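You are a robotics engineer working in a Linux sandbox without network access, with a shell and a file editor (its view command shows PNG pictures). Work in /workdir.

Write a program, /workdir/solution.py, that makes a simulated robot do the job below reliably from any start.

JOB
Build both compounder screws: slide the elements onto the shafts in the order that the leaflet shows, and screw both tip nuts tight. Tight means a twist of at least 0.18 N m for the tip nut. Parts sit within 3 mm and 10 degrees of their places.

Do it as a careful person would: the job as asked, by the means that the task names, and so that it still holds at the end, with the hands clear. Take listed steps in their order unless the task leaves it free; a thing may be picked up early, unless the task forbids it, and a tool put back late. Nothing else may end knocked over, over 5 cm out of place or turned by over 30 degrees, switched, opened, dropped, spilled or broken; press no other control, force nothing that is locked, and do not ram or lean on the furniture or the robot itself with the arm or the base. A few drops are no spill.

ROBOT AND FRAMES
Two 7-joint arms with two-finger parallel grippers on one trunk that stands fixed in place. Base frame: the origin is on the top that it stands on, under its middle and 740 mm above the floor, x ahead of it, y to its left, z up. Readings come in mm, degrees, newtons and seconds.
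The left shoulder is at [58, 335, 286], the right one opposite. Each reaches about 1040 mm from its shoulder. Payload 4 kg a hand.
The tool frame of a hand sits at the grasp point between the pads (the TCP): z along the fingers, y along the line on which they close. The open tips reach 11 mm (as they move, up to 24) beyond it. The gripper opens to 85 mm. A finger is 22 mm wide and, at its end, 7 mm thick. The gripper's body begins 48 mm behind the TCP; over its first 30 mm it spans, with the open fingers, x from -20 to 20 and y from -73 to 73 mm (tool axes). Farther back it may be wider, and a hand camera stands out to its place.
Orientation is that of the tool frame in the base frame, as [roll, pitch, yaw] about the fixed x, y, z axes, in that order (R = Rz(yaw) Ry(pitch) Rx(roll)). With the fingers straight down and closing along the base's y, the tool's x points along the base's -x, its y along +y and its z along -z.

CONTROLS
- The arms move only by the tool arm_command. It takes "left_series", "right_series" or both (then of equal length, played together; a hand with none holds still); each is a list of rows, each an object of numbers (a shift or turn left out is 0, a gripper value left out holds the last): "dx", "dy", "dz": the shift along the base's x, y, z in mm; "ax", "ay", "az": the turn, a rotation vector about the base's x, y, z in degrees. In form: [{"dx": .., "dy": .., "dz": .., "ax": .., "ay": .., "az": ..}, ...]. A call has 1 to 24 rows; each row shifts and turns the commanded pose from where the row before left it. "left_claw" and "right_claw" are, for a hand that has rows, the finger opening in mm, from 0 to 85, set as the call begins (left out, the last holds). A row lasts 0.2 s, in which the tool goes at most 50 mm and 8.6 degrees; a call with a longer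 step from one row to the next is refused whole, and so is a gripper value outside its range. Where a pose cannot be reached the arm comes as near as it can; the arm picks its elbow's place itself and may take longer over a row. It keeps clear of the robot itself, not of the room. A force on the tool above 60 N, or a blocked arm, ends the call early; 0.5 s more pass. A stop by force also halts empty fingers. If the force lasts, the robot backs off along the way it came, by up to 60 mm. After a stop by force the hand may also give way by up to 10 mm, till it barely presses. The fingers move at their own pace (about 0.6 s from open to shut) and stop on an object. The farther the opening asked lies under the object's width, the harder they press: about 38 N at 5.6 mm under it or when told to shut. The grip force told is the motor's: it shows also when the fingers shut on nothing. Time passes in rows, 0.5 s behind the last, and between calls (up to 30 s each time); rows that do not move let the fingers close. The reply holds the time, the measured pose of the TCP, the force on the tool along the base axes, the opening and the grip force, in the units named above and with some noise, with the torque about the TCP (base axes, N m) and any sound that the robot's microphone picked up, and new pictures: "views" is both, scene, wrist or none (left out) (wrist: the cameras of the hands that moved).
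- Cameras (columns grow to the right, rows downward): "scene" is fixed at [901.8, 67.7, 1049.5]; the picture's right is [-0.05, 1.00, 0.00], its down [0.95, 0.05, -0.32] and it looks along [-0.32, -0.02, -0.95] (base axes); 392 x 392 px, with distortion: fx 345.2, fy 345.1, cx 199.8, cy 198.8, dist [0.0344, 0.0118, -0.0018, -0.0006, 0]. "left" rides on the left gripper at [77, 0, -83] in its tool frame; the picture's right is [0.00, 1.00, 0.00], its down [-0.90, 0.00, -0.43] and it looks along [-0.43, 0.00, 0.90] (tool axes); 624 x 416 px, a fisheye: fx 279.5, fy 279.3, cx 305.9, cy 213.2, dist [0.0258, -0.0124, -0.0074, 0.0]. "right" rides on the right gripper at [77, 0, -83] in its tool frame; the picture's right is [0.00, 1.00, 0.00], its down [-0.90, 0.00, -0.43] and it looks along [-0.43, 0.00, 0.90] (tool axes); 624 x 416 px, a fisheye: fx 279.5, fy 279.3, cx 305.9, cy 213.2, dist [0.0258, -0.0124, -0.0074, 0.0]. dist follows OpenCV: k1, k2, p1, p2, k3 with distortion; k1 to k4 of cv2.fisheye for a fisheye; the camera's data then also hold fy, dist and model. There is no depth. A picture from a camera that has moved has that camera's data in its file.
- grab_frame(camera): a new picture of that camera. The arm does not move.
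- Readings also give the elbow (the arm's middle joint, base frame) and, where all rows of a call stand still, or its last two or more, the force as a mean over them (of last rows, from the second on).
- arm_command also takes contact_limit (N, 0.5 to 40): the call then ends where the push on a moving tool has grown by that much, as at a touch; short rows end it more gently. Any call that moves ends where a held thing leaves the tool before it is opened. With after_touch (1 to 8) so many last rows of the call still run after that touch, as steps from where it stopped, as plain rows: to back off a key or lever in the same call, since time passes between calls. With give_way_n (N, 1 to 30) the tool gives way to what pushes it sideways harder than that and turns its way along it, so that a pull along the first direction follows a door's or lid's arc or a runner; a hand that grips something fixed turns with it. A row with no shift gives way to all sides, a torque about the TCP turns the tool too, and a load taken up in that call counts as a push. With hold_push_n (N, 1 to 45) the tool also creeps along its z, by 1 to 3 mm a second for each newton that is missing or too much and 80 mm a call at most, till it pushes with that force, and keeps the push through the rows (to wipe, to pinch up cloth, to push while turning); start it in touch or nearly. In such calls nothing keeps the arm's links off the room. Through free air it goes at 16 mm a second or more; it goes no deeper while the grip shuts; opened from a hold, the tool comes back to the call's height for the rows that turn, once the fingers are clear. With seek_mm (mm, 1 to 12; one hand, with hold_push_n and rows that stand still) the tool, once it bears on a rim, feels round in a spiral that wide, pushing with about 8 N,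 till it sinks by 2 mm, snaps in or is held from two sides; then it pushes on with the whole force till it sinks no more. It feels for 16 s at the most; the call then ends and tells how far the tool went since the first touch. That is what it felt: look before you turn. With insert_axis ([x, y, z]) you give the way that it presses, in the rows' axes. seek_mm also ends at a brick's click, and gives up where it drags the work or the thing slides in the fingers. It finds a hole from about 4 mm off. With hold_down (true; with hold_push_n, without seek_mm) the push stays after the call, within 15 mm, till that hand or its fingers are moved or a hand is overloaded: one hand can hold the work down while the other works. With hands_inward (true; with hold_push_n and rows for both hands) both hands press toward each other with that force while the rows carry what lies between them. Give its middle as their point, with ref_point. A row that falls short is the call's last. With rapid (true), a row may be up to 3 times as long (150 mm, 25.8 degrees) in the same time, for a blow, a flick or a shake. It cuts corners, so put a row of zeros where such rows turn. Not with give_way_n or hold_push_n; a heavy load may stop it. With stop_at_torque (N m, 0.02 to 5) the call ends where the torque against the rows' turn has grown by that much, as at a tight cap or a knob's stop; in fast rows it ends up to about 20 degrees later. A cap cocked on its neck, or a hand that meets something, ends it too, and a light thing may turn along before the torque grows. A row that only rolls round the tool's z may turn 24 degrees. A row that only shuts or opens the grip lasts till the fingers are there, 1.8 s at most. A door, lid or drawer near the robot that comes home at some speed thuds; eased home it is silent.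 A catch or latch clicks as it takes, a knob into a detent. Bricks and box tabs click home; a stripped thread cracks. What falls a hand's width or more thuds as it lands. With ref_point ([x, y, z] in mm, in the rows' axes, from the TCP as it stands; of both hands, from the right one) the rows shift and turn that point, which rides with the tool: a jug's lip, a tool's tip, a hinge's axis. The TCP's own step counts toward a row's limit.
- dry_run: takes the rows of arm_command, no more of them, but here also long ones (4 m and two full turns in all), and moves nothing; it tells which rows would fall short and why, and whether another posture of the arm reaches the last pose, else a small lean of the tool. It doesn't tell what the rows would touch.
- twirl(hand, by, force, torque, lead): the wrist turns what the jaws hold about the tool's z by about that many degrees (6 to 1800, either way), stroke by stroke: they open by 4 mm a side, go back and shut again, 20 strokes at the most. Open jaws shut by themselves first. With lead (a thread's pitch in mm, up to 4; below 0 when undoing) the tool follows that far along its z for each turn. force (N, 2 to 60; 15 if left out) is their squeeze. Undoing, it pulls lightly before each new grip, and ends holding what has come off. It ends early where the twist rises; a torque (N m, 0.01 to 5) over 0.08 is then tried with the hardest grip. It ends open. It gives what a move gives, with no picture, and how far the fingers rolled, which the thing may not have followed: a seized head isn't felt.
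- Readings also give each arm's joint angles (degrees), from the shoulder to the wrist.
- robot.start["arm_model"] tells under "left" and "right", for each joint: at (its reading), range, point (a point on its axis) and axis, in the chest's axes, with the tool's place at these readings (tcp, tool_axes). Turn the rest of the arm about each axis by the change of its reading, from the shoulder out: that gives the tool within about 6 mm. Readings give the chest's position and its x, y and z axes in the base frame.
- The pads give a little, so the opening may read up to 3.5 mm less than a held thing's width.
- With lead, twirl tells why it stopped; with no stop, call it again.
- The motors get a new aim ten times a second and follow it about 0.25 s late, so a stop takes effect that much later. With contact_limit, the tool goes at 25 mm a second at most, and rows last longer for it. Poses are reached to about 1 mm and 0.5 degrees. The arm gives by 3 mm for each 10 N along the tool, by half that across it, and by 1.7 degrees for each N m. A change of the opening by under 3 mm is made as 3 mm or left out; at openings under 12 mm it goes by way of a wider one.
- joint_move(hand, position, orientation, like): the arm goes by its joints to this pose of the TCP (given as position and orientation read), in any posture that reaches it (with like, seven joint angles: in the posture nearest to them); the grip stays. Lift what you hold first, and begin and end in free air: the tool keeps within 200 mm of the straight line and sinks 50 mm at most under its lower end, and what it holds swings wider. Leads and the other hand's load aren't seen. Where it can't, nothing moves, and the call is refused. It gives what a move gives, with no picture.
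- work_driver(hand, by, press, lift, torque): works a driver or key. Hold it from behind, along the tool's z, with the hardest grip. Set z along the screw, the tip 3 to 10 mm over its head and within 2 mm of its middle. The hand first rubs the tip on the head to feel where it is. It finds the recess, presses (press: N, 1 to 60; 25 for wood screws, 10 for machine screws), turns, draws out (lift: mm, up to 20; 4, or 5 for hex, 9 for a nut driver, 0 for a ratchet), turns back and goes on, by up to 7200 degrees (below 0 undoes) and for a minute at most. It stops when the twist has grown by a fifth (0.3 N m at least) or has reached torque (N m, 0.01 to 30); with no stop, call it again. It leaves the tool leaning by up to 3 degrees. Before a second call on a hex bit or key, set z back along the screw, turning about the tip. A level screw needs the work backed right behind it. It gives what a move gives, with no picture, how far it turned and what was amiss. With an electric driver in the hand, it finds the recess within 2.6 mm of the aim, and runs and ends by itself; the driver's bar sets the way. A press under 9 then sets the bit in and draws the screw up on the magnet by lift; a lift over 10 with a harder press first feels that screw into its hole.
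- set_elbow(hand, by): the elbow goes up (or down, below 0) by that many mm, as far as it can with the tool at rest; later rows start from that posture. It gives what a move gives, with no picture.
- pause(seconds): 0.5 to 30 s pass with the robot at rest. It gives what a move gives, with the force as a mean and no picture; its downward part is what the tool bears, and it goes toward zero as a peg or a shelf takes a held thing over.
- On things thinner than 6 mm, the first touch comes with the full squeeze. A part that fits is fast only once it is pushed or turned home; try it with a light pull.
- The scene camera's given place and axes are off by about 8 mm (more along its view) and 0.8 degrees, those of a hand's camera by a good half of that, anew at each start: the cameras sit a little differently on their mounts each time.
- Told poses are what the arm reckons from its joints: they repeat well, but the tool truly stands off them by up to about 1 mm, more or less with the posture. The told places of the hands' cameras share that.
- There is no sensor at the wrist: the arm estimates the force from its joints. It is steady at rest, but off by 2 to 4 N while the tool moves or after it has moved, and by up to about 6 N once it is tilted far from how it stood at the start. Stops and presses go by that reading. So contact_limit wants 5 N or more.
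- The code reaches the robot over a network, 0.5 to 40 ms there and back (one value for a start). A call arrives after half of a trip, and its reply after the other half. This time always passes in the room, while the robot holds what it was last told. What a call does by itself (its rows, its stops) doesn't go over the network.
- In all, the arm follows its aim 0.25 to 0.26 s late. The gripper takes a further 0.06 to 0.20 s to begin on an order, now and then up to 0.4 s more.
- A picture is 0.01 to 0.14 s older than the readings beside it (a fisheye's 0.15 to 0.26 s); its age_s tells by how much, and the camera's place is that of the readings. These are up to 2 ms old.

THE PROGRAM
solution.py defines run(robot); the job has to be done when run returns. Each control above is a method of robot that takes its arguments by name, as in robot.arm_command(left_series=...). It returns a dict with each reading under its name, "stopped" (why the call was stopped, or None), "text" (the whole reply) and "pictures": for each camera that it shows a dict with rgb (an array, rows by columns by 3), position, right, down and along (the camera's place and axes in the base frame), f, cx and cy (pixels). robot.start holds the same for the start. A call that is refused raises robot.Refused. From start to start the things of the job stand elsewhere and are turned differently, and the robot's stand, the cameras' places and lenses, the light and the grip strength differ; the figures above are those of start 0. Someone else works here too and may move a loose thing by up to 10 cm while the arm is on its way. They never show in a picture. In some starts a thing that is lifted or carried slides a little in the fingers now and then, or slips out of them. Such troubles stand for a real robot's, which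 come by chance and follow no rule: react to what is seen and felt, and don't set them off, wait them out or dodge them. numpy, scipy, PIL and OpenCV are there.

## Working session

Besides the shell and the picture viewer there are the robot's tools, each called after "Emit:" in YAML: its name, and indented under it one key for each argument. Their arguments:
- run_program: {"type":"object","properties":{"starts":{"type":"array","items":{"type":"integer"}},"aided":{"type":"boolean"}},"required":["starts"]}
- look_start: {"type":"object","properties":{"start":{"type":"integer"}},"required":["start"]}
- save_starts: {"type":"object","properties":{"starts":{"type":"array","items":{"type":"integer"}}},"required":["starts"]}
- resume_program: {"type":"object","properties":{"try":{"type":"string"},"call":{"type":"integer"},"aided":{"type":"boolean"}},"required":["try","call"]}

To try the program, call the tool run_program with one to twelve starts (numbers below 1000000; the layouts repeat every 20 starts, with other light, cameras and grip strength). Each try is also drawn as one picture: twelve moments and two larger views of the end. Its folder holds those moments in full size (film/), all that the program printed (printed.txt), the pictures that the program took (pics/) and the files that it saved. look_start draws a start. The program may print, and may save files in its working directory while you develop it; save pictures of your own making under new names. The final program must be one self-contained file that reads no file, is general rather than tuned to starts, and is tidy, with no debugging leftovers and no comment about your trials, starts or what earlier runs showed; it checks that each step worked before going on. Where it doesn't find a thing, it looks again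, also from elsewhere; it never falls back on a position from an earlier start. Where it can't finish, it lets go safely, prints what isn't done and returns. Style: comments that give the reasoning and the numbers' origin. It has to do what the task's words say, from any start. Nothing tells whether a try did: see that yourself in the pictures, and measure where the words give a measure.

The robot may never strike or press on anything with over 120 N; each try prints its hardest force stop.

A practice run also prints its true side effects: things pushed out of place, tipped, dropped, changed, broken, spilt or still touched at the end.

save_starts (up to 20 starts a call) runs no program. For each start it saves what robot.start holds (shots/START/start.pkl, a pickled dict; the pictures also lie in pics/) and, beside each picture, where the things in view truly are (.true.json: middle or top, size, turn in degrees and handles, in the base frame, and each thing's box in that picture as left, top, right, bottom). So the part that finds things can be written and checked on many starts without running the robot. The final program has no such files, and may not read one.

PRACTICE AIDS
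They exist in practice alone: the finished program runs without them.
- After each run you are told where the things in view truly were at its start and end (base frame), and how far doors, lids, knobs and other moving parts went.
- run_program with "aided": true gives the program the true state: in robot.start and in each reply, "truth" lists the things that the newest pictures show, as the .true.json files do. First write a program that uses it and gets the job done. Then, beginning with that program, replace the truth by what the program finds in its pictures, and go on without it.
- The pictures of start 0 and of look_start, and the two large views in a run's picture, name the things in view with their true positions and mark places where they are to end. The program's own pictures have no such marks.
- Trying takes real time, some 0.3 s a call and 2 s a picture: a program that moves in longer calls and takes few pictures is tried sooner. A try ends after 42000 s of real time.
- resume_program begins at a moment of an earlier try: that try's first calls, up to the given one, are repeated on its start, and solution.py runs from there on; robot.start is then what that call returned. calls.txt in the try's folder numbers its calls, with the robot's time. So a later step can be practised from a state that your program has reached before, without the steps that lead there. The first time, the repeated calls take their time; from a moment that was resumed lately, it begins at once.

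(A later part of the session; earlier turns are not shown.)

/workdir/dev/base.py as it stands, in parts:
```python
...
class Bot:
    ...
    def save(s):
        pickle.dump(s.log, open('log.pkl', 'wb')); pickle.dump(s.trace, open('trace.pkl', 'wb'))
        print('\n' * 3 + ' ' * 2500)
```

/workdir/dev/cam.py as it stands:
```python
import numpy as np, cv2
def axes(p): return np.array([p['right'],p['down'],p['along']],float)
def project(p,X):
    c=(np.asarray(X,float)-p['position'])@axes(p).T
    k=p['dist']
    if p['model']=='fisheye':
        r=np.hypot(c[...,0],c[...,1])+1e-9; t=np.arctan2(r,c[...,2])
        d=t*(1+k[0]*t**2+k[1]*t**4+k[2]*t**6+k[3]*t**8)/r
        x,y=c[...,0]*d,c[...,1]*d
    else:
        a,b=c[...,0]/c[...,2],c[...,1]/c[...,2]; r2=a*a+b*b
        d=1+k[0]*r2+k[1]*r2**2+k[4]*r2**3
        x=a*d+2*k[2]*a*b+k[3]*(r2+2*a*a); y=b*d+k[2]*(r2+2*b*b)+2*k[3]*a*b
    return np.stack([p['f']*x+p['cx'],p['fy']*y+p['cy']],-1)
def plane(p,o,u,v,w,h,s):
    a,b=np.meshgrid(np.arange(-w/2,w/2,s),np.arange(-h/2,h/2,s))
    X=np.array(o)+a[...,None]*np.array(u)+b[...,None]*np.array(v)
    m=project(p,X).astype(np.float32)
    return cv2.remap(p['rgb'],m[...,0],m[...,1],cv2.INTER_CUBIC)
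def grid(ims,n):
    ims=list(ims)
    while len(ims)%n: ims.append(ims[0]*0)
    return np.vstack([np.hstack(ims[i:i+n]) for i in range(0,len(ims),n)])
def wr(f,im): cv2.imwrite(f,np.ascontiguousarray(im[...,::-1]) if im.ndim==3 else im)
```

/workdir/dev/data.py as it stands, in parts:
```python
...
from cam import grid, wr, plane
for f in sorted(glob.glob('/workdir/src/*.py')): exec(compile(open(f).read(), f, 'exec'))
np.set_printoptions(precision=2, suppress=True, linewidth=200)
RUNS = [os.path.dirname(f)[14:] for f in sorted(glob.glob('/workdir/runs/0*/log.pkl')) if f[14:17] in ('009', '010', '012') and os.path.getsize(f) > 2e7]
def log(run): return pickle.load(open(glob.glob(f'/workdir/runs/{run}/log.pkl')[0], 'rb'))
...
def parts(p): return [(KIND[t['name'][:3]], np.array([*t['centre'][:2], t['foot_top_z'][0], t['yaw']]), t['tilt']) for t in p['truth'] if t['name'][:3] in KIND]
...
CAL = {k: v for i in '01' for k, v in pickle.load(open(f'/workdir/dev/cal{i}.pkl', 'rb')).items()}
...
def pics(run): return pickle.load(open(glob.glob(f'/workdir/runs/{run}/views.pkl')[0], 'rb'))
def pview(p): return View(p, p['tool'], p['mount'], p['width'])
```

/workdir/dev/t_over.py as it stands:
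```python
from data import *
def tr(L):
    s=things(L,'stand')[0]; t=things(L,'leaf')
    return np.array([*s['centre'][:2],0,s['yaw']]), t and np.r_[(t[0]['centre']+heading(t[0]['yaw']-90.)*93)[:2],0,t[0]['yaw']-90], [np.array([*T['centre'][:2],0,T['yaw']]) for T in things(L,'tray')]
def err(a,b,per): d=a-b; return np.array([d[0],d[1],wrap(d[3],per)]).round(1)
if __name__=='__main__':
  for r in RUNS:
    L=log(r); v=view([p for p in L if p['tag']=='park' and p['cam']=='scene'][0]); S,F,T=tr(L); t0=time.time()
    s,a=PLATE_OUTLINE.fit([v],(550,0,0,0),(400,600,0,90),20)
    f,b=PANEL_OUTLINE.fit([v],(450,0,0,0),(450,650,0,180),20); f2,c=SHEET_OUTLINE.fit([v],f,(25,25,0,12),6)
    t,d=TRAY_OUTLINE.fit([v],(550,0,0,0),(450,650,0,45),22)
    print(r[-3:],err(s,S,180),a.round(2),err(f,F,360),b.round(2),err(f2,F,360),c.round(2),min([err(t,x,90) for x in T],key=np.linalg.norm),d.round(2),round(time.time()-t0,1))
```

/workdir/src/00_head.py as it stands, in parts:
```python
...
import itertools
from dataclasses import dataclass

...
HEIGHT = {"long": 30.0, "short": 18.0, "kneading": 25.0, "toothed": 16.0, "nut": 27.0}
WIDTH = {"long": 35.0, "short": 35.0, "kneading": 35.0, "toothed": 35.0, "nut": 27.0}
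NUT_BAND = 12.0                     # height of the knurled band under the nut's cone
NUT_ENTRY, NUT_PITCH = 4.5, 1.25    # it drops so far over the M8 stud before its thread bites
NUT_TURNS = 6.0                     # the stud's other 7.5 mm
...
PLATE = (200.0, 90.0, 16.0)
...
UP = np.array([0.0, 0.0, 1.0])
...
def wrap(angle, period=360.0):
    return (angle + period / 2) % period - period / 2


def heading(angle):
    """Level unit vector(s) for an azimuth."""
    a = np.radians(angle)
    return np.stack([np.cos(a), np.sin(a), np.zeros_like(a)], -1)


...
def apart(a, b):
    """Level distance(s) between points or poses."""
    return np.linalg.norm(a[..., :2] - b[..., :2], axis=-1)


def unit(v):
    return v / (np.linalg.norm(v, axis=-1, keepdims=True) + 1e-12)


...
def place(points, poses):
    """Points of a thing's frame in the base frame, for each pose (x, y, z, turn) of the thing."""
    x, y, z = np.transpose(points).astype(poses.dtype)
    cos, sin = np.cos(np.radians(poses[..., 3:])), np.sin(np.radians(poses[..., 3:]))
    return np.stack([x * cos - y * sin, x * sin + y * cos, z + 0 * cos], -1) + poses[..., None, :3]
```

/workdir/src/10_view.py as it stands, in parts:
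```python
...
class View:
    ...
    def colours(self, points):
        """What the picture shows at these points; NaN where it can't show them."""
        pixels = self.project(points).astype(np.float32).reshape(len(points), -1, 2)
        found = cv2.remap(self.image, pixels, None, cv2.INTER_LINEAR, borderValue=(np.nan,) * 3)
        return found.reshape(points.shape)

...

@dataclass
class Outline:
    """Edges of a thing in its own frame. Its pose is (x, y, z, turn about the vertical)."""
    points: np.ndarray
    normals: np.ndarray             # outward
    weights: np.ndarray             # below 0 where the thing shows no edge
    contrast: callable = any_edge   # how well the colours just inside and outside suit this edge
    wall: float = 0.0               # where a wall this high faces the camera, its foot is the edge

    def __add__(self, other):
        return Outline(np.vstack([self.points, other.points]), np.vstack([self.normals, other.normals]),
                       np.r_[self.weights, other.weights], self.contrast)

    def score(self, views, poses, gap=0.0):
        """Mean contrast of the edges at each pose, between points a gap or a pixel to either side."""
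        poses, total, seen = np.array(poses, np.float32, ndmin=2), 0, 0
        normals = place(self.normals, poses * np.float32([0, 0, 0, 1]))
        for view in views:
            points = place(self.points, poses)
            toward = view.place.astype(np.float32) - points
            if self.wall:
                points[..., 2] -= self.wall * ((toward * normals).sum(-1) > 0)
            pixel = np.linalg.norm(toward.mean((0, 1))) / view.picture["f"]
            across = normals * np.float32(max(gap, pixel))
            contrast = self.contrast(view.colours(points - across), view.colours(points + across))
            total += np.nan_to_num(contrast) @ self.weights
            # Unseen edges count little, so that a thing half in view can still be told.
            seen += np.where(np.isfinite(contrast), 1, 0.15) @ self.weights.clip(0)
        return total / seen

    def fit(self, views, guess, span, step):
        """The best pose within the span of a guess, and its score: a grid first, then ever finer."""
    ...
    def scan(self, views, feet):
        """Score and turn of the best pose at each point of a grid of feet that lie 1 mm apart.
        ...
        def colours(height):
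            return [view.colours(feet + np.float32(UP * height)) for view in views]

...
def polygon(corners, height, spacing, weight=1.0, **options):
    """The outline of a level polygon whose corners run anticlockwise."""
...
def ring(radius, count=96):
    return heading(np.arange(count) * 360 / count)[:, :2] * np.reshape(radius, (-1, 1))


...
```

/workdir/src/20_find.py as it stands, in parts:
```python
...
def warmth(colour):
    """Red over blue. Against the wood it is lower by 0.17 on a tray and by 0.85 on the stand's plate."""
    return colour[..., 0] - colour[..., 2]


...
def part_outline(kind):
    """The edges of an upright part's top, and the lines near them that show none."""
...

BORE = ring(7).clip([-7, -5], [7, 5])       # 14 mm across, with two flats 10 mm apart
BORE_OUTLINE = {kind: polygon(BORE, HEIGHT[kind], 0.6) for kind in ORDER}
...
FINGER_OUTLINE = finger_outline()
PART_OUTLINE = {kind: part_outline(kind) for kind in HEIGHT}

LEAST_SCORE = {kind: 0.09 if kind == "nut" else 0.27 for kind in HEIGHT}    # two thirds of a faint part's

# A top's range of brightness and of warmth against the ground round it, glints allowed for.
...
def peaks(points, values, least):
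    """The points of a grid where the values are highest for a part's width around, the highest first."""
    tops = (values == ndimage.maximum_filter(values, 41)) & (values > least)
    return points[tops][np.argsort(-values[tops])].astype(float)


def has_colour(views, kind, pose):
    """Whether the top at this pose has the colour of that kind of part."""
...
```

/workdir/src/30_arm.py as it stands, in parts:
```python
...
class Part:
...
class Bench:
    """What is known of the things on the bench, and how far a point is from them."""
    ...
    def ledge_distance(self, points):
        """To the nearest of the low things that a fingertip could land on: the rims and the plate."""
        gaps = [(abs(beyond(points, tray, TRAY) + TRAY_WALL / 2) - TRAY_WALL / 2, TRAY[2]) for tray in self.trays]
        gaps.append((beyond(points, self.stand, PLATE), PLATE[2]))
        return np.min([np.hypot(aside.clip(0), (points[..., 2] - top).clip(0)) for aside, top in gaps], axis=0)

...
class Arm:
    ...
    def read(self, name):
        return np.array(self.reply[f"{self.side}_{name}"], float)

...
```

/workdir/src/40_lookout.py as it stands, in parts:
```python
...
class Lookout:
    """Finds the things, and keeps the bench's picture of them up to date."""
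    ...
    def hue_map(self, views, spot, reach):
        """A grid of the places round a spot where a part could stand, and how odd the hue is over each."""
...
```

View /workdir/v/a.png

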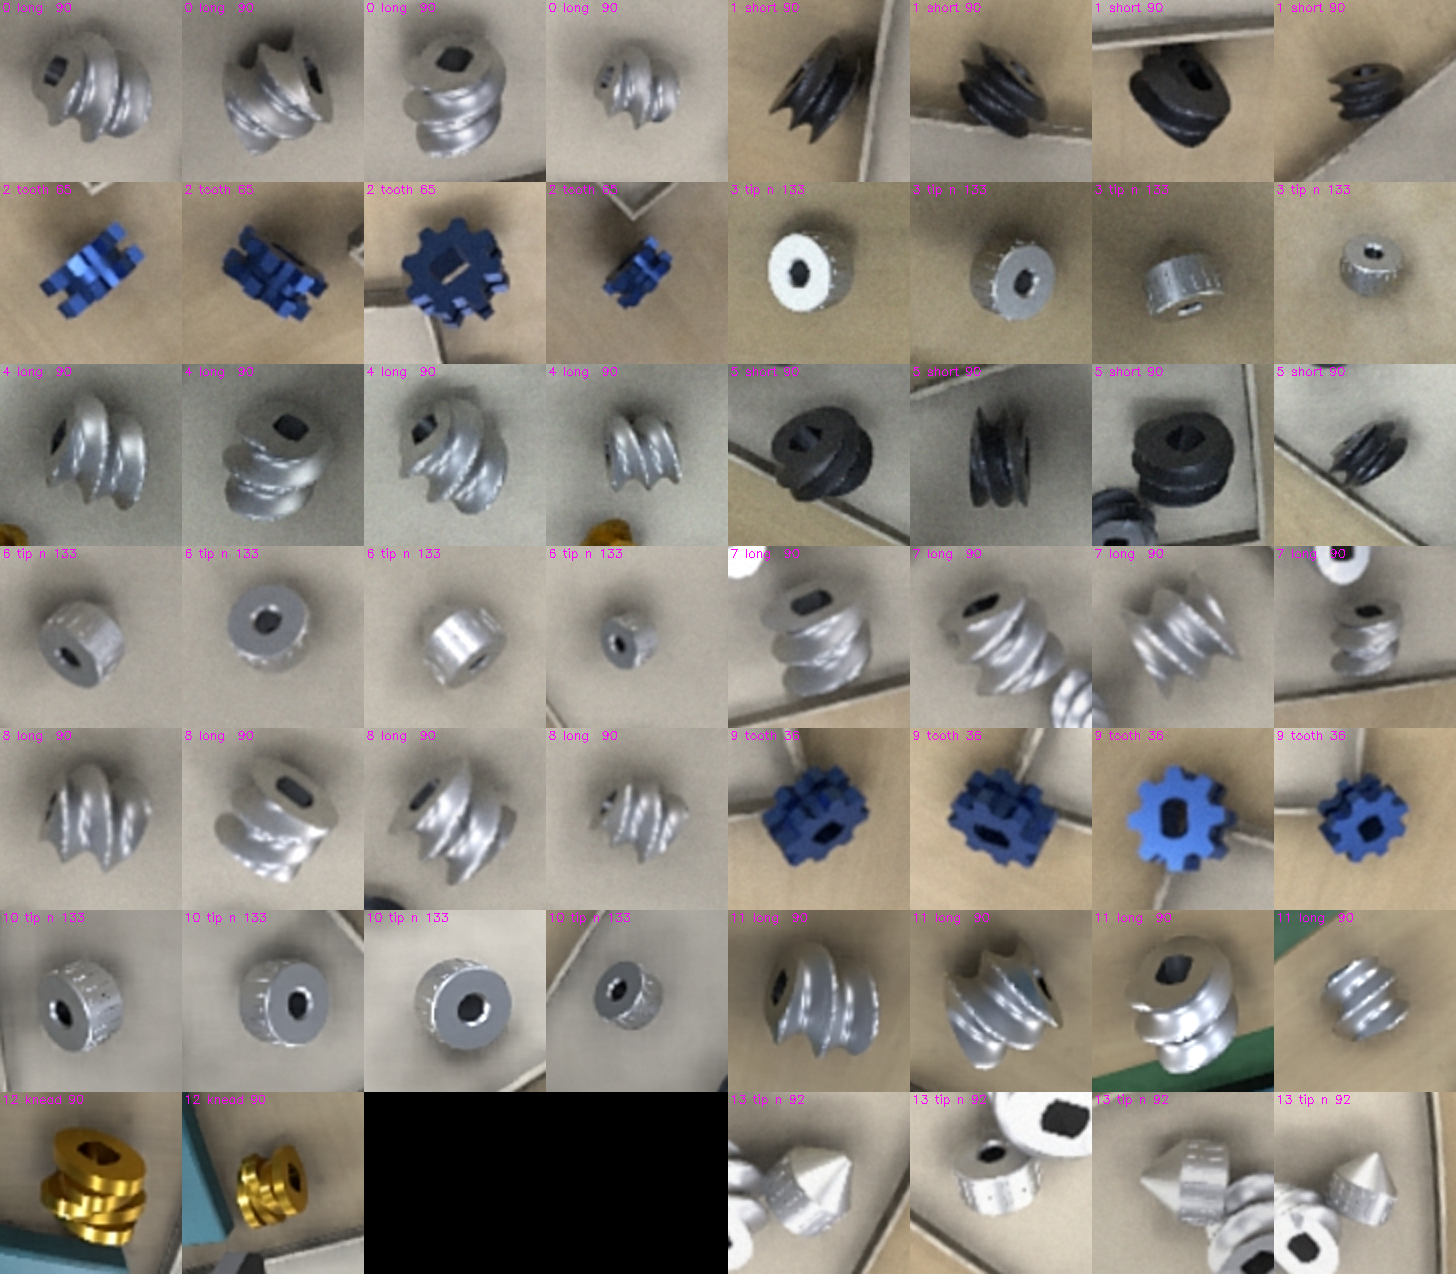

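View /workdir/v/b.png

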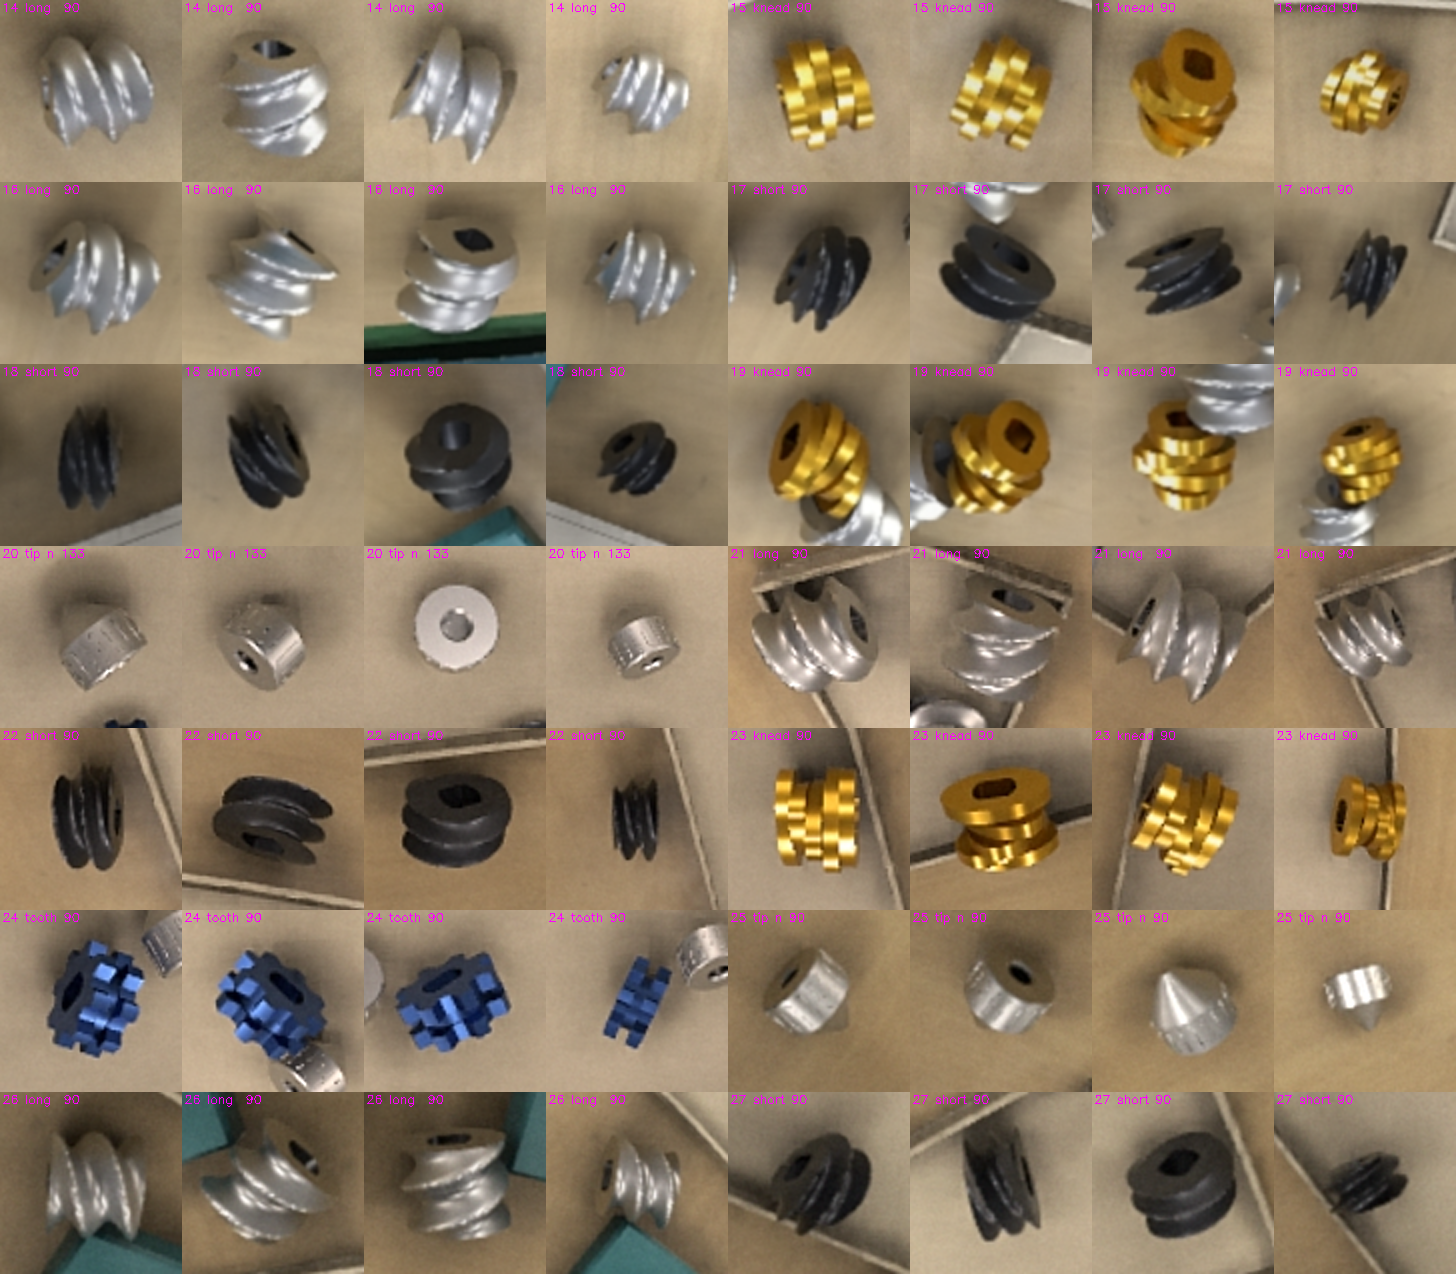

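```bash
cd /workdir
sed -n 1,40p dev/t_chain.py
```

```text
from data import *
from t_over import tr, err
R=[];CAL={}
for r in RUNS[int(sys.argv[1])::2]:
    L=log(r); b=Bench(); S,F,T=tr(L); b.trays=[t[[0,1,3]] for t in T]; b.stand=S[[0,1,3]]; b.leaflet=F[[0,1,3]]
    for cam in('left','right'):
        m=np.zeros(6); vw=lambda p:View(p,p['tool'],m,p['width'])
        V=[vw(p) for p in L if p['tag']=='survey' and p['cam']==cam]; t=min(T,key=lambda t:np.linalg.norm(t[:3]-np.mean([v.place for v in V],0)))
        sg=[Sighting.of_fingers(V)]; calibrate(m,sg); m0=m.copy()
        g=np.arange(-280,280); feet=(lattice(g,g,[0])+[*t[:2],0]).reshape(560,560,3).astype(np.float32); feet[...,2]=4*(b.beyond_rim(feet)<0)
        hue=odd_hue(V,feet+np.float32(UP*15))*(b.distance(feet)>10)
        pk=(hue==ndimage.maximum_filter(hue,41))&(hue>.5); seeds=feet[pk][np.argsort(-hue[pk])[:9]]
        S1=[Sighting.of_element(V,'kneading',np.r_[f,0],(12,12,0,90),(50,50,10,1)) for f in seeds]; n0=[len(x.pixels) for x in S1]
        calibrate(m,sg+S1); m0=m.copy()
        t1,_=TRAY_OUTLINE.fit(V,t+[15,15,0,2],(35,35,0,6),6); t2,ts=RIM_OUTLINE.fit(V,t+[15,15,0,2],(35,35,0,4),2); _,tw=RIM_OUTLINE.fit(V,t+[15,15,0,92],(35,35,0,4),2)
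        free=(abs(b.beyond_rim(feet))>9)&(hue>.3)
        found=upright_parts(V,feet,free,HEIGHT)
        calibrate(m,sg+[Sighting.of_element(V,k,p,(3,3,0,0),(50,50,.7,1)) for s,k,p in found if k!='nut']); CAL[r,cam]=m.copy()
        A=sorted(parts(L[0]),key=lambda x:np.linalg.norm(x[1][:3]-t[:3]))[:7]
        ok=lambda f,a:f[1]==a[0] and np.linalg.norm(f[2][:2]-a[1][:2])<5
        print(r[-3:],cam[0],sum(n0),(m-m0)[3:].round(1),(m-MOUNTS[r,cam]).round(1),err(t2,t,180),'%.2f %.2f'%(ts,tw),'miss',[a[0] for a in A if not any(ok(f,a) for f in found)],'false',[(f[1],round(float(f[0]),2),f[2][:2].round().tolist()) for f in found if not any(ok(f,a) for a in parts(L[0]))],'nut',[round(float(f[0]),2) for f in found if f[1]=='nut' and any(ok(f,a) for a in A)],'min %.2f'%min(f[0] for f in found if f[1]!='nut'))
pickle.dump(CAL,open('dev/cal%s.pkl'%sys.argv[1],'wb'))
```

```bash
cd /workdir && sed -n 1,14p dev/t_over.py; cat par.sh; cat > dev/t_nutc.py <<'E'
from data import *
from t_over import tr
def groups():
    for r in RUNS:
        L = log(r)
        for cam in ('left', 'right'):
            P = [dict(p, mount=CAL[r, cam]) for p in L if p['tag'] == 'survey' and p['cam'] == cam]
            yield r, L, P
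    for f in sorted(glob.glob('/workdir/runs/01[35]*/views.pkl')):
        r = f.split('/')[-2]; L = pics(r); P = []
        S = [p for p in L if p['tag2'] == 'survey']
        for cam in ('left', 'right'): yield r, L, [p for p in S if p['cam'] == cam][1:]
        K = [p for p in L if p['tag2'] == 'seek']
        for i in range(0, min(len(K), 24) - 3, 4): yield r, L, K[i:i + 4]
out = []
for n, (r, L, P) in enumerate(groups()):
    if n % 2 != int(sys.argv[1]): continue
    b = Bench(); S, F, T = tr(L); b.trays, b.stand, b.leaflet = T, S, F; lo = Lookout(None, b)
    V = [pview(p) for p in P]; t = min(T, key=lambda t: np.linalg.norm(t[:3] - np.mean([v.place for v in V], 0)))
    feet, hue = lo.hue_map(V, t, 260)
    free = (hue > 0.25) & ((b.ledge_distance(feet) > 9) | (feet[..., 2] == PLATE[2]))
    score, turn = PART_OUTLINE['nut'].scan(V, feet)
    tops = free & (score == ndimage.maximum_filter(score, 25)) & (score > 0.05)
    A = [a for p in P for a in parts(p)]
    cands = []
    for g, h in zip(feet[tops], hue[tops]):
        pose, s = PART_OUTLINE['nut'].fit(V, np.r_[g, 0], (2, 2, 0, 0), 1)
        if any(a[0] != 'nut' and apart(a[1], pose) < 28 for a in A): continue
        cands.append((pose, s, h, any(a[0] == 'nut' and apart(a[1], pose) < 5 for a in A)))
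    out.append((r, [{k: v for k, v in p.items() if k != 'truth'} for p in P], cands))
pickle.dump(out, open(f'/workdir/dev/nutc{sys.argv[1]}.pkl', 'wb')); print(len(out), sum(len(o[2]) for o in out), sum(c[3] for o in out for c in o[2]))
E
bash par.sh dev/t_nutc.py 2>&1 | tail -8
```

```text
from data import *
def tr(L):
    s=things(L,'stand')[0]; t=things(L,'leaf')
    return np.array([*s['centre'][:2],0,s['yaw']]), t and np.r_[(t[0]['centre']+heading(t[0]['yaw']-90.)*93)[:2],0,t[0]['yaw']-90], [np.array([*T['centre'][:2],0,T['yaw']]) for T in things(L,'tray')]
def err(a,b,per): d=a-b; return np.array([d[0],d[1],wrap(d[3],per)]).round(1)
if __name__=='__main__':
  for r in RUNS:
    L=log(r); v=view([p for p in L if p['tag']=='park' and p['cam']=='scene'][0]); S,F,T=tr(L); t0=time.time()
    s,a=PLATE_OUTLINE.fit([v],(550,0,0,0),(400,600,0,90),20)
    f,b=PANEL_OUTLINE.fit([v],(450,0,0,0),(450,650,0,180),20); f2,c=SHEET_OUTLINE.fit([v],f,(25,25,0,12),6)
    t,d=TRAY_OUTLINE.fit([v],(550,0,0,0),(450,650,0,45),22)
    print(r[-3:],err(s,S,180),a.round(2),err(f,F,360),b.round(2),err(f2,F,360),c.round(2),min([err(t,x,90) for x in T],key=np.linalg.norm),d.round(2),round(time.time()-t0,1))
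#!/bin/bash
# runs a dev test on both halves of the data
export OMP_NUM_THREADS=1 OPENBLAS_NUM_THREADS=1
python $1 0 ${@:2} >/tmp/0.txt 2>&1 & python $1 1 ${@:2} >/tmp/1.txt 2>&1; wait
tail -qn ${N:-20} /tmp/0.txt /tmp/1.txt | cut -c1-${W:-220}
26 219 23
25 189 24
```

```bash
cd /workdir && cat > dev/t_nutf.py <<'E'
from data import *
cone = polygon(ring(6), 21.4, 2) + polygon(ring(10), 16, 2)
sheen = Outline(cone.points, np.cross(UP, cone.normals), cone.weights)
radial = Outline(cone.points, unit(cone.normals - 1.34 * UP), cone.weights)
band, tip, blank = polygon(ring(13), NUT_BAND, 1.5), polygon(ring(1.8), 27, 0.8), polygon(ring(17), NUT_BAND, 3)
def circle(r, z, n=36): return np.c_[ring(r, n), np.full(n, z)]
rows = []
for i in '01':
    for r, P, cands in pickle.load(open(f'/workdir/dev/nutc{i}.pkl', 'rb')):
        V = [pview(p) for p in P]
        for pose, s, h, ok in cands:
            f = [s, h] + [o.score(V, pose)[0] for o in (band, tip, blank)] + [sheen.score(V, pose)[0] - radial.score(V, pose)[0]]
            f.append(np.median([sheen.score([v], pose)[0] - radial.score([v], pose)[0] for v in V]))
            q = []
            for v in V:
                a, b = warmth(v.colours(place(circle(6, 21.4), pose))), warmth(v.colours(place(circle(20, 8), pose)))
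                q.append(np.nanpercentile(b, 20) - np.nanmedian(a))
            f.append(np.nanmedian(q))
            rows.append([ok, has_colour(V, 'nut', pose)] + f + list(pose[:2]) + [int(r.split('start')[1])])
R = np.array(rows); R = R[(R[:, 1] > 0) | (R[:, 0] > 0)]; np.save('/tmp/nut.npy', R)
T, F = R[R[:, 0] > 0], R[R[:, 0] == 0]; print(len(T), len(F), T[:, 1].mean())
np.set_printoptions(precision=3)
for k, n in enumerate('score hue band tip blank sheen msheen grey'.split(), 2):
    print(n, np.nanpercentile(T[:, k], [0, 5, 20, 50, 100]), np.nanpercentile(F[:, k], [50, 80, 95, 100]), (F[:, k] >= np.nanmin(T[:, k])).sum())
print(F[np.argsort(-F[:, 7])[:8]]); print(T[np.argsort(T[:, 7])[:5]])
E
cd dev && python t_nutf.py | tail -30
```

```text
47 259 1.0
score [0.099 0.133 0.182 0.206 0.266] [0.083 0.116 0.153 0.18 ] 92
hue [0.409 0.438 0.522 0.66  0.907] [0.517 0.928 0.978 0.991] 166
band [0.139 0.17  0.223 0.265 0.393] [0.116 0.163 0.217 0.256] 75
tip [0.094 0.125 0.205 0.282 0.43 ] [0.161 0.257 0.347 0.463] 205
blank [0.056 0.061 0.071 0.092 0.21 ] [0.082 0.109 0.131 0.173] 209
sheen [0.051 0.06  0.075 0.094 0.122] [0.021 0.051 0.079 0.095] 52
msheen [0.054 0.06  0.069 0.09  0.126] [0.008 0.047 0.074 0.096] 33
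grey [0.01  0.05  0.077 0.107 0.258] [-0.026 -0.005  0.023  0.32 ] 19
[[   0.       1.       0.158    0.928    0.125    0.448    0.063    0.095    0.095   -0.084  533.5    187.562  228.   ]
 [   0.       1.       0.159    0.972    0.121    0.463    0.059    0.092    0.092   -0.069  511.625  181.625   46.   ]
 [   0.       1.       0.157    0.948    0.12     0.461    0.061    0.09     0.085   -0.076  500.812  174.688  116.   ]
 [   0.       1.       0.127    0.736    0.107    0.339    0.066    0.09     0.092   -0.018  153.625 -118.125  116.   ]
 [   0.       1.       0.126    0.788    0.096    0.347    0.054    0.09     0.089   -0.019  687.875  418.875  183.   ]
 [   0.       1.       0.173    0.266    0.25     0.249    0.173    0.084    0.085   -0.085  109.    -166.75   546.   ]
 [   0.       1.       0.155    0.849    0.197    0.223    0.103    0.083    0.077   -0.007  724.562  452.875  162.   ]
 [   0.       1.       0.149    0.8      0.189    0.194    0.082    0.083    0.079   -0.02   667.812  451.75   116.   ]]
[[   1.       1.       0.135    0.409    0.176    0.205    0.066    0.051    0.056    0.063  688.375  337.875  162.   ]
 [   1.       1.       0.214    0.729    0.258    0.43     0.104    0.059    0.054    0.139  501.625 -461.438   67.   ]
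 [   1.       1.       0.099    0.612    0.139    0.094    0.063    0.06     0.061    0.01   717.25   318.688  421.   ]
 [   1.       1.       0.195    0.429    0.232    0.374    0.084    0.061    0.061    0.05   556.5   -408.625  313.   ]
 [   1.       1.       0.132    0.679    0.181    0.161    0.076    0.063    0.064    0.074  717.75   318.625  421.   ]]
```

```bash
cd /workdir && cat > dev/t_nutf.py <<'E'
from data import *
def circle(r, z, n=36): return np.c_[ring(r, n), np.full(n, z)]
rows = []
for i in '01':
    for r, P, cands in pickle.load(open(f'/workdir/dev/nutc{i}.pkl', 'rb')):
        V = [pview(p) for p in P]
        for pose, s, h, ok in cands:
            if s < 0.09 or h < .3: continue
            f = []
            for rad, pc in ((20, 20), (20, 30), (22, 30), (20, 35)):
                f.append(np.nanmedian([np.nanpercentile(warmth(v.colours(place(circle(rad, 8), pose))), pc) - np.nanmedian(warmth(v.colours(place(circle(6, 21.4), pose)))) for v in V]))
            n = sum(np.isfinite(v.colours(place(circle(6, 21.4), pose))).all() and unit(v.place - pose[:3])[2] > .6 for v in V)
            rows.append([ok, has_colour(V, 'nut', pose), s, n] + f + list(pose[:2]) + [int(r.split('start')[1])])
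R = np.array(rows); R = R[(R[:, 1] > 0) | (R[:, 0] > 0)]
T, F = R[R[:, 0] > 0], R[R[:, 0] == 0]; print(len(T), len(F), T[:, 1].mean())
np.set_printoptions(precision=3)
for k in range(4, 8): print(np.nanpercentile(T[:, k], [0, 3, 20, 50, 100]), np.nanpercentile(F[:, k], [50, 80, 95, 100]))
print(F[np.argsort(-F[:, 5])[:12]]); print(T[np.argsort(T[:, 5])[:5]])
E
cd dev && python t_nutf.py | tail -30
```

```text
47 104 1.0
[0.01  0.048 0.077 0.107 0.258] [-0.018 -0.005  0.01   0.089]
[0.039 0.053 0.082 0.112 0.283] [-0.007  0.005  0.052  0.494]
[0.046 0.052 0.082 0.111 0.29 ] [-0.005  0.01   0.058  0.514]
[0.053 0.054 0.083 0.113 0.286] [-0.003  0.012  0.067  0.691]
[[   0.       1.       0.102    3.       0.01     0.494    0.514    0.691  490.     186.     291.   ]
 [   0.       1.       0.094    3.      -0.279    0.316    0.333    0.38   475.     209.     249.   ]
 [   0.       1.       0.107    1.       0.089    0.286    0.266    0.309  736.812  317.312   67.   ]
 [   0.       1.       0.175    4.       0.082    0.091    0.092    0.094  278.312 -312.5    421.   ]
 [   0.       1.       0.093    5.       0.019    0.058    0.062    0.064  595.75   231.562  421.   ]
 [   0.       1.       0.09     5.       0.02     0.053    0.055    0.067  614.562  212.5    421.   ]
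 [   0.       1.       0.116    4.      -0.003    0.049    0.05     0.071  209.25  -241.438  421.   ]
 [   0.       1.       0.093    3.      -0.026    0.043    0.059    0.053  592.     312.     421.   ]
 [   0.       1.       0.128    4.      -0.012    0.029    0.039    0.044  193.062 -225.062  421.   ]
 [   0.       1.       0.115    4.      -0.012    0.026    0.035    0.033  217.375 -246.375  204.   ]
 [   0.       1.       0.146    3.       0.002    0.026    0.027    0.028  252.562 -284.75   421.   ]
 [   0.       1.       0.094    2.       0.007    0.019    0.001    0.02   494.5   -400.      46.   ]]
[[   1.       1.       0.099    4.       0.01     0.039    0.046    0.053  717.25   318.688  421.   ]
 [   1.       1.       0.195    4.       0.05     0.052    0.049    0.053  556.5   -408.625  313.   ]
 [   1.       1.       0.211    5.       0.05     0.053    0.056    0.055  600.062  208.75   507.   ]
 [   1.       1.       0.135    4.       0.063    0.066    0.065    0.066  688.375  337.875  162.   ]
 [   1.       1.       0.129    4.       0.047    0.068    0.076    0.087  717.812  318.562  421.   ]]
```

```bash
cd /workdir
cat > dev/t_blob.py <<'E'
from data import *
C = pickle.load(open('/workdir/dev/tipped.pkl', 'rb'))
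def setup(c):
    b = Bench(); b.__dict__.update(pickle.load(open(f'/workdir/runs/{c["run"]}/bench.pkl', 'rb')))
    t = np.array(c['t2']['centre'])
    b.parts = [Part(k, p) for k, p, _ in parts(c['close'][-1]) if apart(p, t) > 3]
    return b, Lookout(None, b), t
if __name__ == '__main__':
  for i, c in enumerate(C):
    b, lo, t = setup(c); out = []
    for tag, reach in (('far', 150), ('close', 70)):
        V = [pview(p) for p in c[tag]]
        feet, hue = lo.hue_map(V, t, reach)
        for p in b.parts: hue[apart(feet, p.foot) < 30] = 0
        pk = peaks(feet, hue, 0.3); d = apart(pk, t)
        val = [hue[tuple((p[:2] - feet[0, 0, :2]).round().astype(int))] for p in pk]
        j = np.argmin(d) if len(d) else None
        out += [tag, None if j is None else ((pk[j] - t)[:2], round(float(val[j]), 2))]
        if tag == 'far': out += [[round(float(v), 2) for k, v in enumerate(val) if k != j][:5]]
    print(i, c['t2']['name'][:5], c['t2']['tilt'], *out)
E
cd dev && python t_blob.py | tail -30 | sed 's/array//g'
```

```text
0 long  90 far (([ 1., -1.]), 0.65) [0.78] close (([-1.,  1.]), 0.54)
1 short 90 far (([-1.,  0.]), 0.8) [1.0, 0.99, 0.63, 0.57] close (([0., 1.]), 0.79)
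2 tooth 65 far (([0., 2.]), 0.93) [0.42, 0.36, 0.35, 0.35, 0.35] close (([0., 2.]), 0.95)
3 tip n 133 far (([-3., -2.]), 0.79) [] close (([-3., -2.]), 0.85)
4 long  90 far (([-2.,  3.]), 0.62) [] close (([-2.,  1.]), 0.58)
5 short 90 far (([-1.,  0.]), 0.64) [0.66, 0.66, 0.56, 0.54] close (([-1.,  1.]), 0.64)
6 tip n 133 far (([ 3., -2.]), 0.57) [0.56, 0.56, 0.53, 0.47, 0.47] close (([ 4., -2.]), 0.57)
7 long  90 far (([0., 2.]), 0.6) [0.76, 0.46, 0.44] close (([ 0., -2.]), 0.63)
8 long  90 far (([2., 1.]), 0.68) [0.63, 0.46, 0.31] close (([1., 4.]), 0.59)
9 tooth 36 far (([0., 0.]), 0.98) [0.62] close (([ 0., -1.]), 0.98)
10 tip n 133 far (([ 2., -1.]), 0.51) [1.0, 0.77, 0.49, 0.47, 0.47] close (([ 3., -1.]), 0.6)
11 long  90 far (([ 2., -1.]), 0.91) [0.76, 0.48, 0.37, 0.35] close (([ 1., -1.]), 0.87)
12 knead 90 far (([1., 0.]), 0.95) [0.99, 0.99, 0.98, 0.92] close (([-3.,  1.]), 0.98)
13 tip n 92 far (([6., 2.]), 0.64) [0.99, 0.72, 0.34] close (([6., 2.]), 0.62)
14 long  90 far (([-1.,  0.]), 0.86) [0.99, 0.99, 0.96, 0.9, 0.89] close (([-1.,  3.]), 0.86)
15 knead 90 far (([3., 1.]), 0.96) [0.9, 0.43, 0.33] close (([1., 2.]), 0.95)
16 long  90 far (([1., 0.]), 0.91) [0.48, 0.37, 0.36] close (([2., 1.]), 0.87)
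17 short 90 far (([0., 1.]), 0.81) [0.45, 0.44, 0.33, 0.33] close (([1., 1.]), 0.84)
18 short 90 far (([0., 2.]), 0.79) [0.99, 0.99, 0.49, 0.42, 0.33] close (([-1.,  3.]), 0.82)
19 knead 90 far (([1., 3.]), 0.93) [0.99, 0.99, 0.99, 0.8, 0.64] close (([1., 2.]), 0.97)
20 tip n 133 far (([3., 5.]), 0.66) [0.75, 0.44, 0.32] close (([3., 5.]), 0.67)
21 long  90 far (([ 5., -2.]), 0.79) [0.66, 0.57, 0.53] close (([ 4., -2.]), 0.74)
22 short 90 far (([2., 1.]), 0.83) [0.49, 0.44, 0.35] close (([2., 0.]), 0.86)
23 knead 90 far (([-1.,  2.]), 0.96) [0.37] close (([-1.,  2.]), 0.98)
24 tooth 90 far (([0., 1.]), 0.92) [0.99, 0.9, 0.46, 0.32] close (([-1.,  1.]), 0.94)
25 tip n 90 far (([ 2., -3.]), 0.86) [0.95, 0.47, 0.4, 0.35] close (([ 1., -1.]), 0.81)
26 long  90 far (([-2.,  2.]), 0.92) [0.99, 0.97, 0.84, 0.8] close (([1., 4.]), 0.88)
27 short 90 far (([ 3., -1.]), 0.72) [0.89, 0.69, 0.67, 0.66, 0.6] close (([-1.,  1.]), 0.7)
```

```bash
cd /workdir && python - <<'E'
import re
def sub(f, a, b):
    s = open(f).read(); assert s.count(a) == 1, (f, a, s.count(a)); open(f, 'w').write(s.replace(a, b))
sub('src/00_head.py', '''    """Points of a thing's frame in the base frame, for each pose (x, y, z, turn) of the thing."""
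''', '''    """Points of a thing's frame in the base frame, for each pose (x, y, z, turn) of the thing.

    A tipped thing's pose goes on with its lean toward the side that it is turned to, and its roll.
    """
    if poses.shape[-1] == 6:
        axes = Rotation.from_euler("ZYZ", poses[..., 3:], degrees=True).as_matrix()
        return (points @ axes.swapaxes(-1, -2) + poses[..., None, :3]).astype(poses.dtype)
''')
sub('src/10_view.py', '''its foot is the edge
''', '''its foot is the edge
    ends: bool = False              # the edges lie on two end faces; only one can face a camera
''')
sub('src/10_view.py', '''        normals = place(self.normals, poses * np.float32([0, 0, 0, 1]))
        for view in views:
            points = place(self.points, poses)
            toward = view.place.astype(np.float32) - points
            if self.wall:
                points[..., 2] -= self.wall * ((toward * normals).sum(-1) > 0)
''', '''        edges, normals = place(self.points, poses), place(self.normals, poses) - poses[:, None, :3]
        for view in views:
            points, toward = edges, view.place.astype(np.float32) - edges
            if self.wall:
                points = edges - np.float32(UP * self.wall) * ((toward * normals).sum(-1, keepdims=True) > 0)
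''')
sub('src/10_view.py', '''            total += np.nan_to_num(contrast) @ self.weights
''', '''            if self.ends:
                facing = (axis_of(poses) * unit(toward[:, 0])).sum(1, keepdims=True)
                contrast[facing * np.sign(self.points[:, 2]) < 0.2] = np.nan
            total += np.nan_to_num(contrast) @ self.weights
''')
open('src/00_head.py', 'a').write('''

def axis_of(poses):
    return place(UP[None], poses)[..., 0, :] - poses[..., :3]
''')
sub('src/20_find.py', '''BORE = ring(7)''', '''def ends_outline(kind):
    """The edges of both ends of a part, from the middle of the length that the fingers can take."""
    top = part_outline(kind)
    if kind == "nut":
        bottom = polygon(ring(4), 0, 0.8) + polygon(ring(8.5), 0, 3, -1.5) + polygon(ring(13), 0, 2)
    else:
        bottom = replace(top, points=top.points * [1, 1, 0])
    both = top + bottom
    return Outline(both.points[::2] - UP * BODY[kind] / 2, both.normals[::2], both.weights[::2], ends=True)


BORE = ring(7)''')
sub('src/20_find.py', '''for kind in HEIGHT}

LEAST''', '''for kind in HEIGHT}
ENDS_OUTLINE = {kind: ends_outline(kind) for kind in HEIGHT}

LEAST''')
sub('src/20_find.py', '''@dataclass
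class Sighting''', '''def any_pose(views, kind, foot):
    """Pose and score of a part that lies or leans in any way over a spot: the best of many guesses breed."""
    random, count = np.random.default_rng(0), 6000
    # On level ground a part lies on its side, and a nut also on its cone; on a ledge it may lean any way.
    lean = np.where(random.random(count) < 0.5, random.uniform(0, 160 if kind == "nut" else 90, count),
                    random.choice((90, 133) if kind == "nut" else (90,), count))
    poses = np.c_[foot + random.normal(size=(count, 3)) * [2.5, 2.5, 1], random.uniform(0, 360, count), lean,
                  random.uniform(0, 180, count)]
    poses[:, 2] += abs(heading(lean)) @ [BODY[kind] / 2, WIDTH[kind] / 2, 0]
    for step, parents in zip(np.geomspace(2, 0.3, 9), np.geomspace(200, 3, 9).astype(int)):
        scores = ENDS_OUTLINE[kind].score(views, poses, step)
        best = poses[np.argsort(-scores)[:parents]]
        poses = np.r_[best, np.resize(best, (800, 6)) + random.normal(size=(800, 6)) * step * [0.5, 0.5, 0.5, 4, 3, 6]]
    return best[0], scores.max()


@dataclass
class Sighting''')
sub('src/00_head.py', 'import dataclass', 'import dataclass, replace')
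sub('src/00_head.py', '''NUT_ENTRY, NUT''', '''BODY = {**HEIGHT, "nut": NUT_BAND}  # the length that the fingers can take
NUT_ENTRY, NUT''')
E
cat > dev/ed.py <<'E'
def sub(f, a, b):
    f = [g for g in __import__('glob').glob('/workdir/src/*.py') + __import__('glob').glob('/workdir/dev/*.py') if f in g][0]
    s = open(f).read(); assert s.count(a) == 1, (f, a, s.count(a)); open(f, 'w').write(s.replace(a, b))
E
cat > dev/t_tip.py <<'E'
from t_blob import *
for i, c in enumerate(C):
    if i % 2 != int(sys.argv[1]): continue
    b, lo, t = setup(c); out = []; kind = KIND[c['t2']['name'][:3]]
    for tag in ('far', 'close'):
        V = [pview(p) for p in c[tag]]
        feet, hue = lo.hue_map(V, t, 70)
        for p in b.parts: hue[apart(feet, p.foot) < 30] = 0
        pk = peaks(feet, hue, 0.3); t0 = time.time()
        pose, s = any_pose(V, kind, pk[np.argmin(apart(pk, t))])
        mid = pose[:3] + axis_of(pose) * (7.5 if kind == 'nut' else 0)
        out += ['|', (mid - t).round(1), 'az %4.0f lean %3.0f  %.2f' % (wrap(pose[3] - c['t2']['yaw'] - 90, 180), pose[4], s)]
    print('%2d' % i, c['t2']['name'][:5], '%3d' % c['t2']['tilt'], *out, round(time.time() - t0))
E
bash par.sh dev/t_tip.py
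```

```text
 0 long   90 | [-1.3 -0.9  0.5] az   -1 lean  89  0.15 | [-1.2 -1.   0.1] az   -0 lean  91  0.26 1
 2 tooth  65 | [ 1.6 -1.3 -7.4] az   23 lean  23  0.21 | [-0.1 -0.6  0.4] az  -14 lean  66  0.25 2
 4 long   90 | [-1.4  0.3  0.4] az    1 lean  89  0.21 | [-1.4  0.1  0.6] az   -1 lean  91  0.28 1
 6 tip n 133 | [-0.9  0.9  0.2] az   38 lean 129  0.22 | [-0.5  1.6  0.2] az   34 lean 126  0.24 2
 8 long   90 | [-2.7 -1.6 -1.7] az   30 lean  13  0.15 | [-0.5 -0.1  0.5] az    0 lean  91  0.23 1
10 tip n 133 | [-1.3  0.7  0.1] az  -12 lean 128  0.28 | [-1.7  0.9  0.1] az  -12 lean 127  0.30 2
12 knead  90 | [ 0.5 -2.7 -4.5] az   11 lean  15  0.28 | [-1.3 -0.4  0.1] az   -1 lean  90  0.40 0
14 long   90 | [-1.4  0.6  0. ] az   -1 lean  94  0.17 | [-0.6 -0.2  0.6] az    0 lean  91  0.20 1
16 long   90 | [-3.7 -2.6  1.4] az   13 lean   8  0.14 | [0.1 0.8 0.2] az    0 lean  90  0.22 1
18 short  90 | [-2.4 -0.5 -7.5] az   46 lean   6  0.21 | [-0.6  1.2  0.6] az   -1 lean  90  0.20 1
20 tip n 133 | [ 0.3  1.3 -3.4] az    2 lean 143  0.28 | [ 0.5  0.2 -2.1] az    8 lean 137  0.25 2
22 short  90 | [-2.4  3.3  0.7] az   13 lean  18  0.26 | [-0.6  0.9  0.7] az    1 lean  90  0.27 1
24 tooth  90 | [-0.5  0.4  0.1] az    1 lean  90  0.28 | [-0.7  0.3  0.3] az    1 lean  91  0.31 2
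26 long   90 | [ 0.7 -0.5  0.4] az  -74 lean  28  0.19 | [-0.5  0.4  0.8] az   -0 lean  91  0.24 1
 1 short  90 | [-1.6  0.7 -5.9] az  -34 lean   9  0.22 | [-0.6 -0.1  0.1] az    1 lean  91  0.21 1
 3 tip n 133 | [-0.9  0.7 -1.8] az  -50 lean 136  0.29 | [0.5 2.1 0. ] az  -52 lean 125  0.29 2
 5 short  90 | [-3.1 -2.3 -1.4] az  -45 lean  20  0.23 | [-0.6 -0.2  0.4] az   -1 lean  90  0.25 1
 7 long   90 | [-0.8  0.1 -0. ] az    2 lean  89  0.16 | [-0.2 -0.2  0.1] az    1 lean  92  0.21 1
 9 tooth  36 | [ 0.2 -0.9  0.1] az  -57 lean  38  0.40 | [-0.1 -1.  -0.5] az  -58 lean  37  0.40 1
11 long   90 | [ 1.2 -0.1  1.1] az   62 lean  33  0.17 | [-0.3 -0.1  1. ] az   -1 lean  91  0.22 1
13 tip n  92 | [ 1.   4.1 -6.5] az  -75 lean 163  0.13 | [-2.  -0.4 -1.2] az    5 lean  88  0.15 2
15 knead  90 | [ 0.5  0.8 -0.6] az    1 lean  90  0.32 | [-0.6  0.7  0.8] az   -0 lean  89  0.31 1
17 short  90 | [-0.3  0.2 -5. ] az  -18 lean  19  0.21 | [-0.2  1.2  0.7] az   -0 lean  91  0.21 1
19 knead  90 | [4.2 5.7 3.2] az   60 lean  54  0.24 | [-0.1  0.9 -0.4] az    0 lean  90  0.28 1
21 long   90 | [-0.4 -0.1 -0.7] az   -0 lean  88  0.21 | [-0.6  0.   0.3] az   -0 lean  90  0.24 1
23 knead  90 | [-0.3  0.7  0.1] az   -0 lean  90  0.25 | [-0.2  0.6 -0.2] az    0 lean  90  0.32 1
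25 tip n  90 | [ 3.6 -1.4  5.6] az  -22 lean  42  0.15 | [ 0.4 -0.1  1.9] az    1 lean  88  0.20 2
27 short  90 | [ 0.8 -0.1  0.2] az    1 lean  88  0.25 | [ 0.3 -0.1  0.2] az    2 lean  90  0.22 1
```

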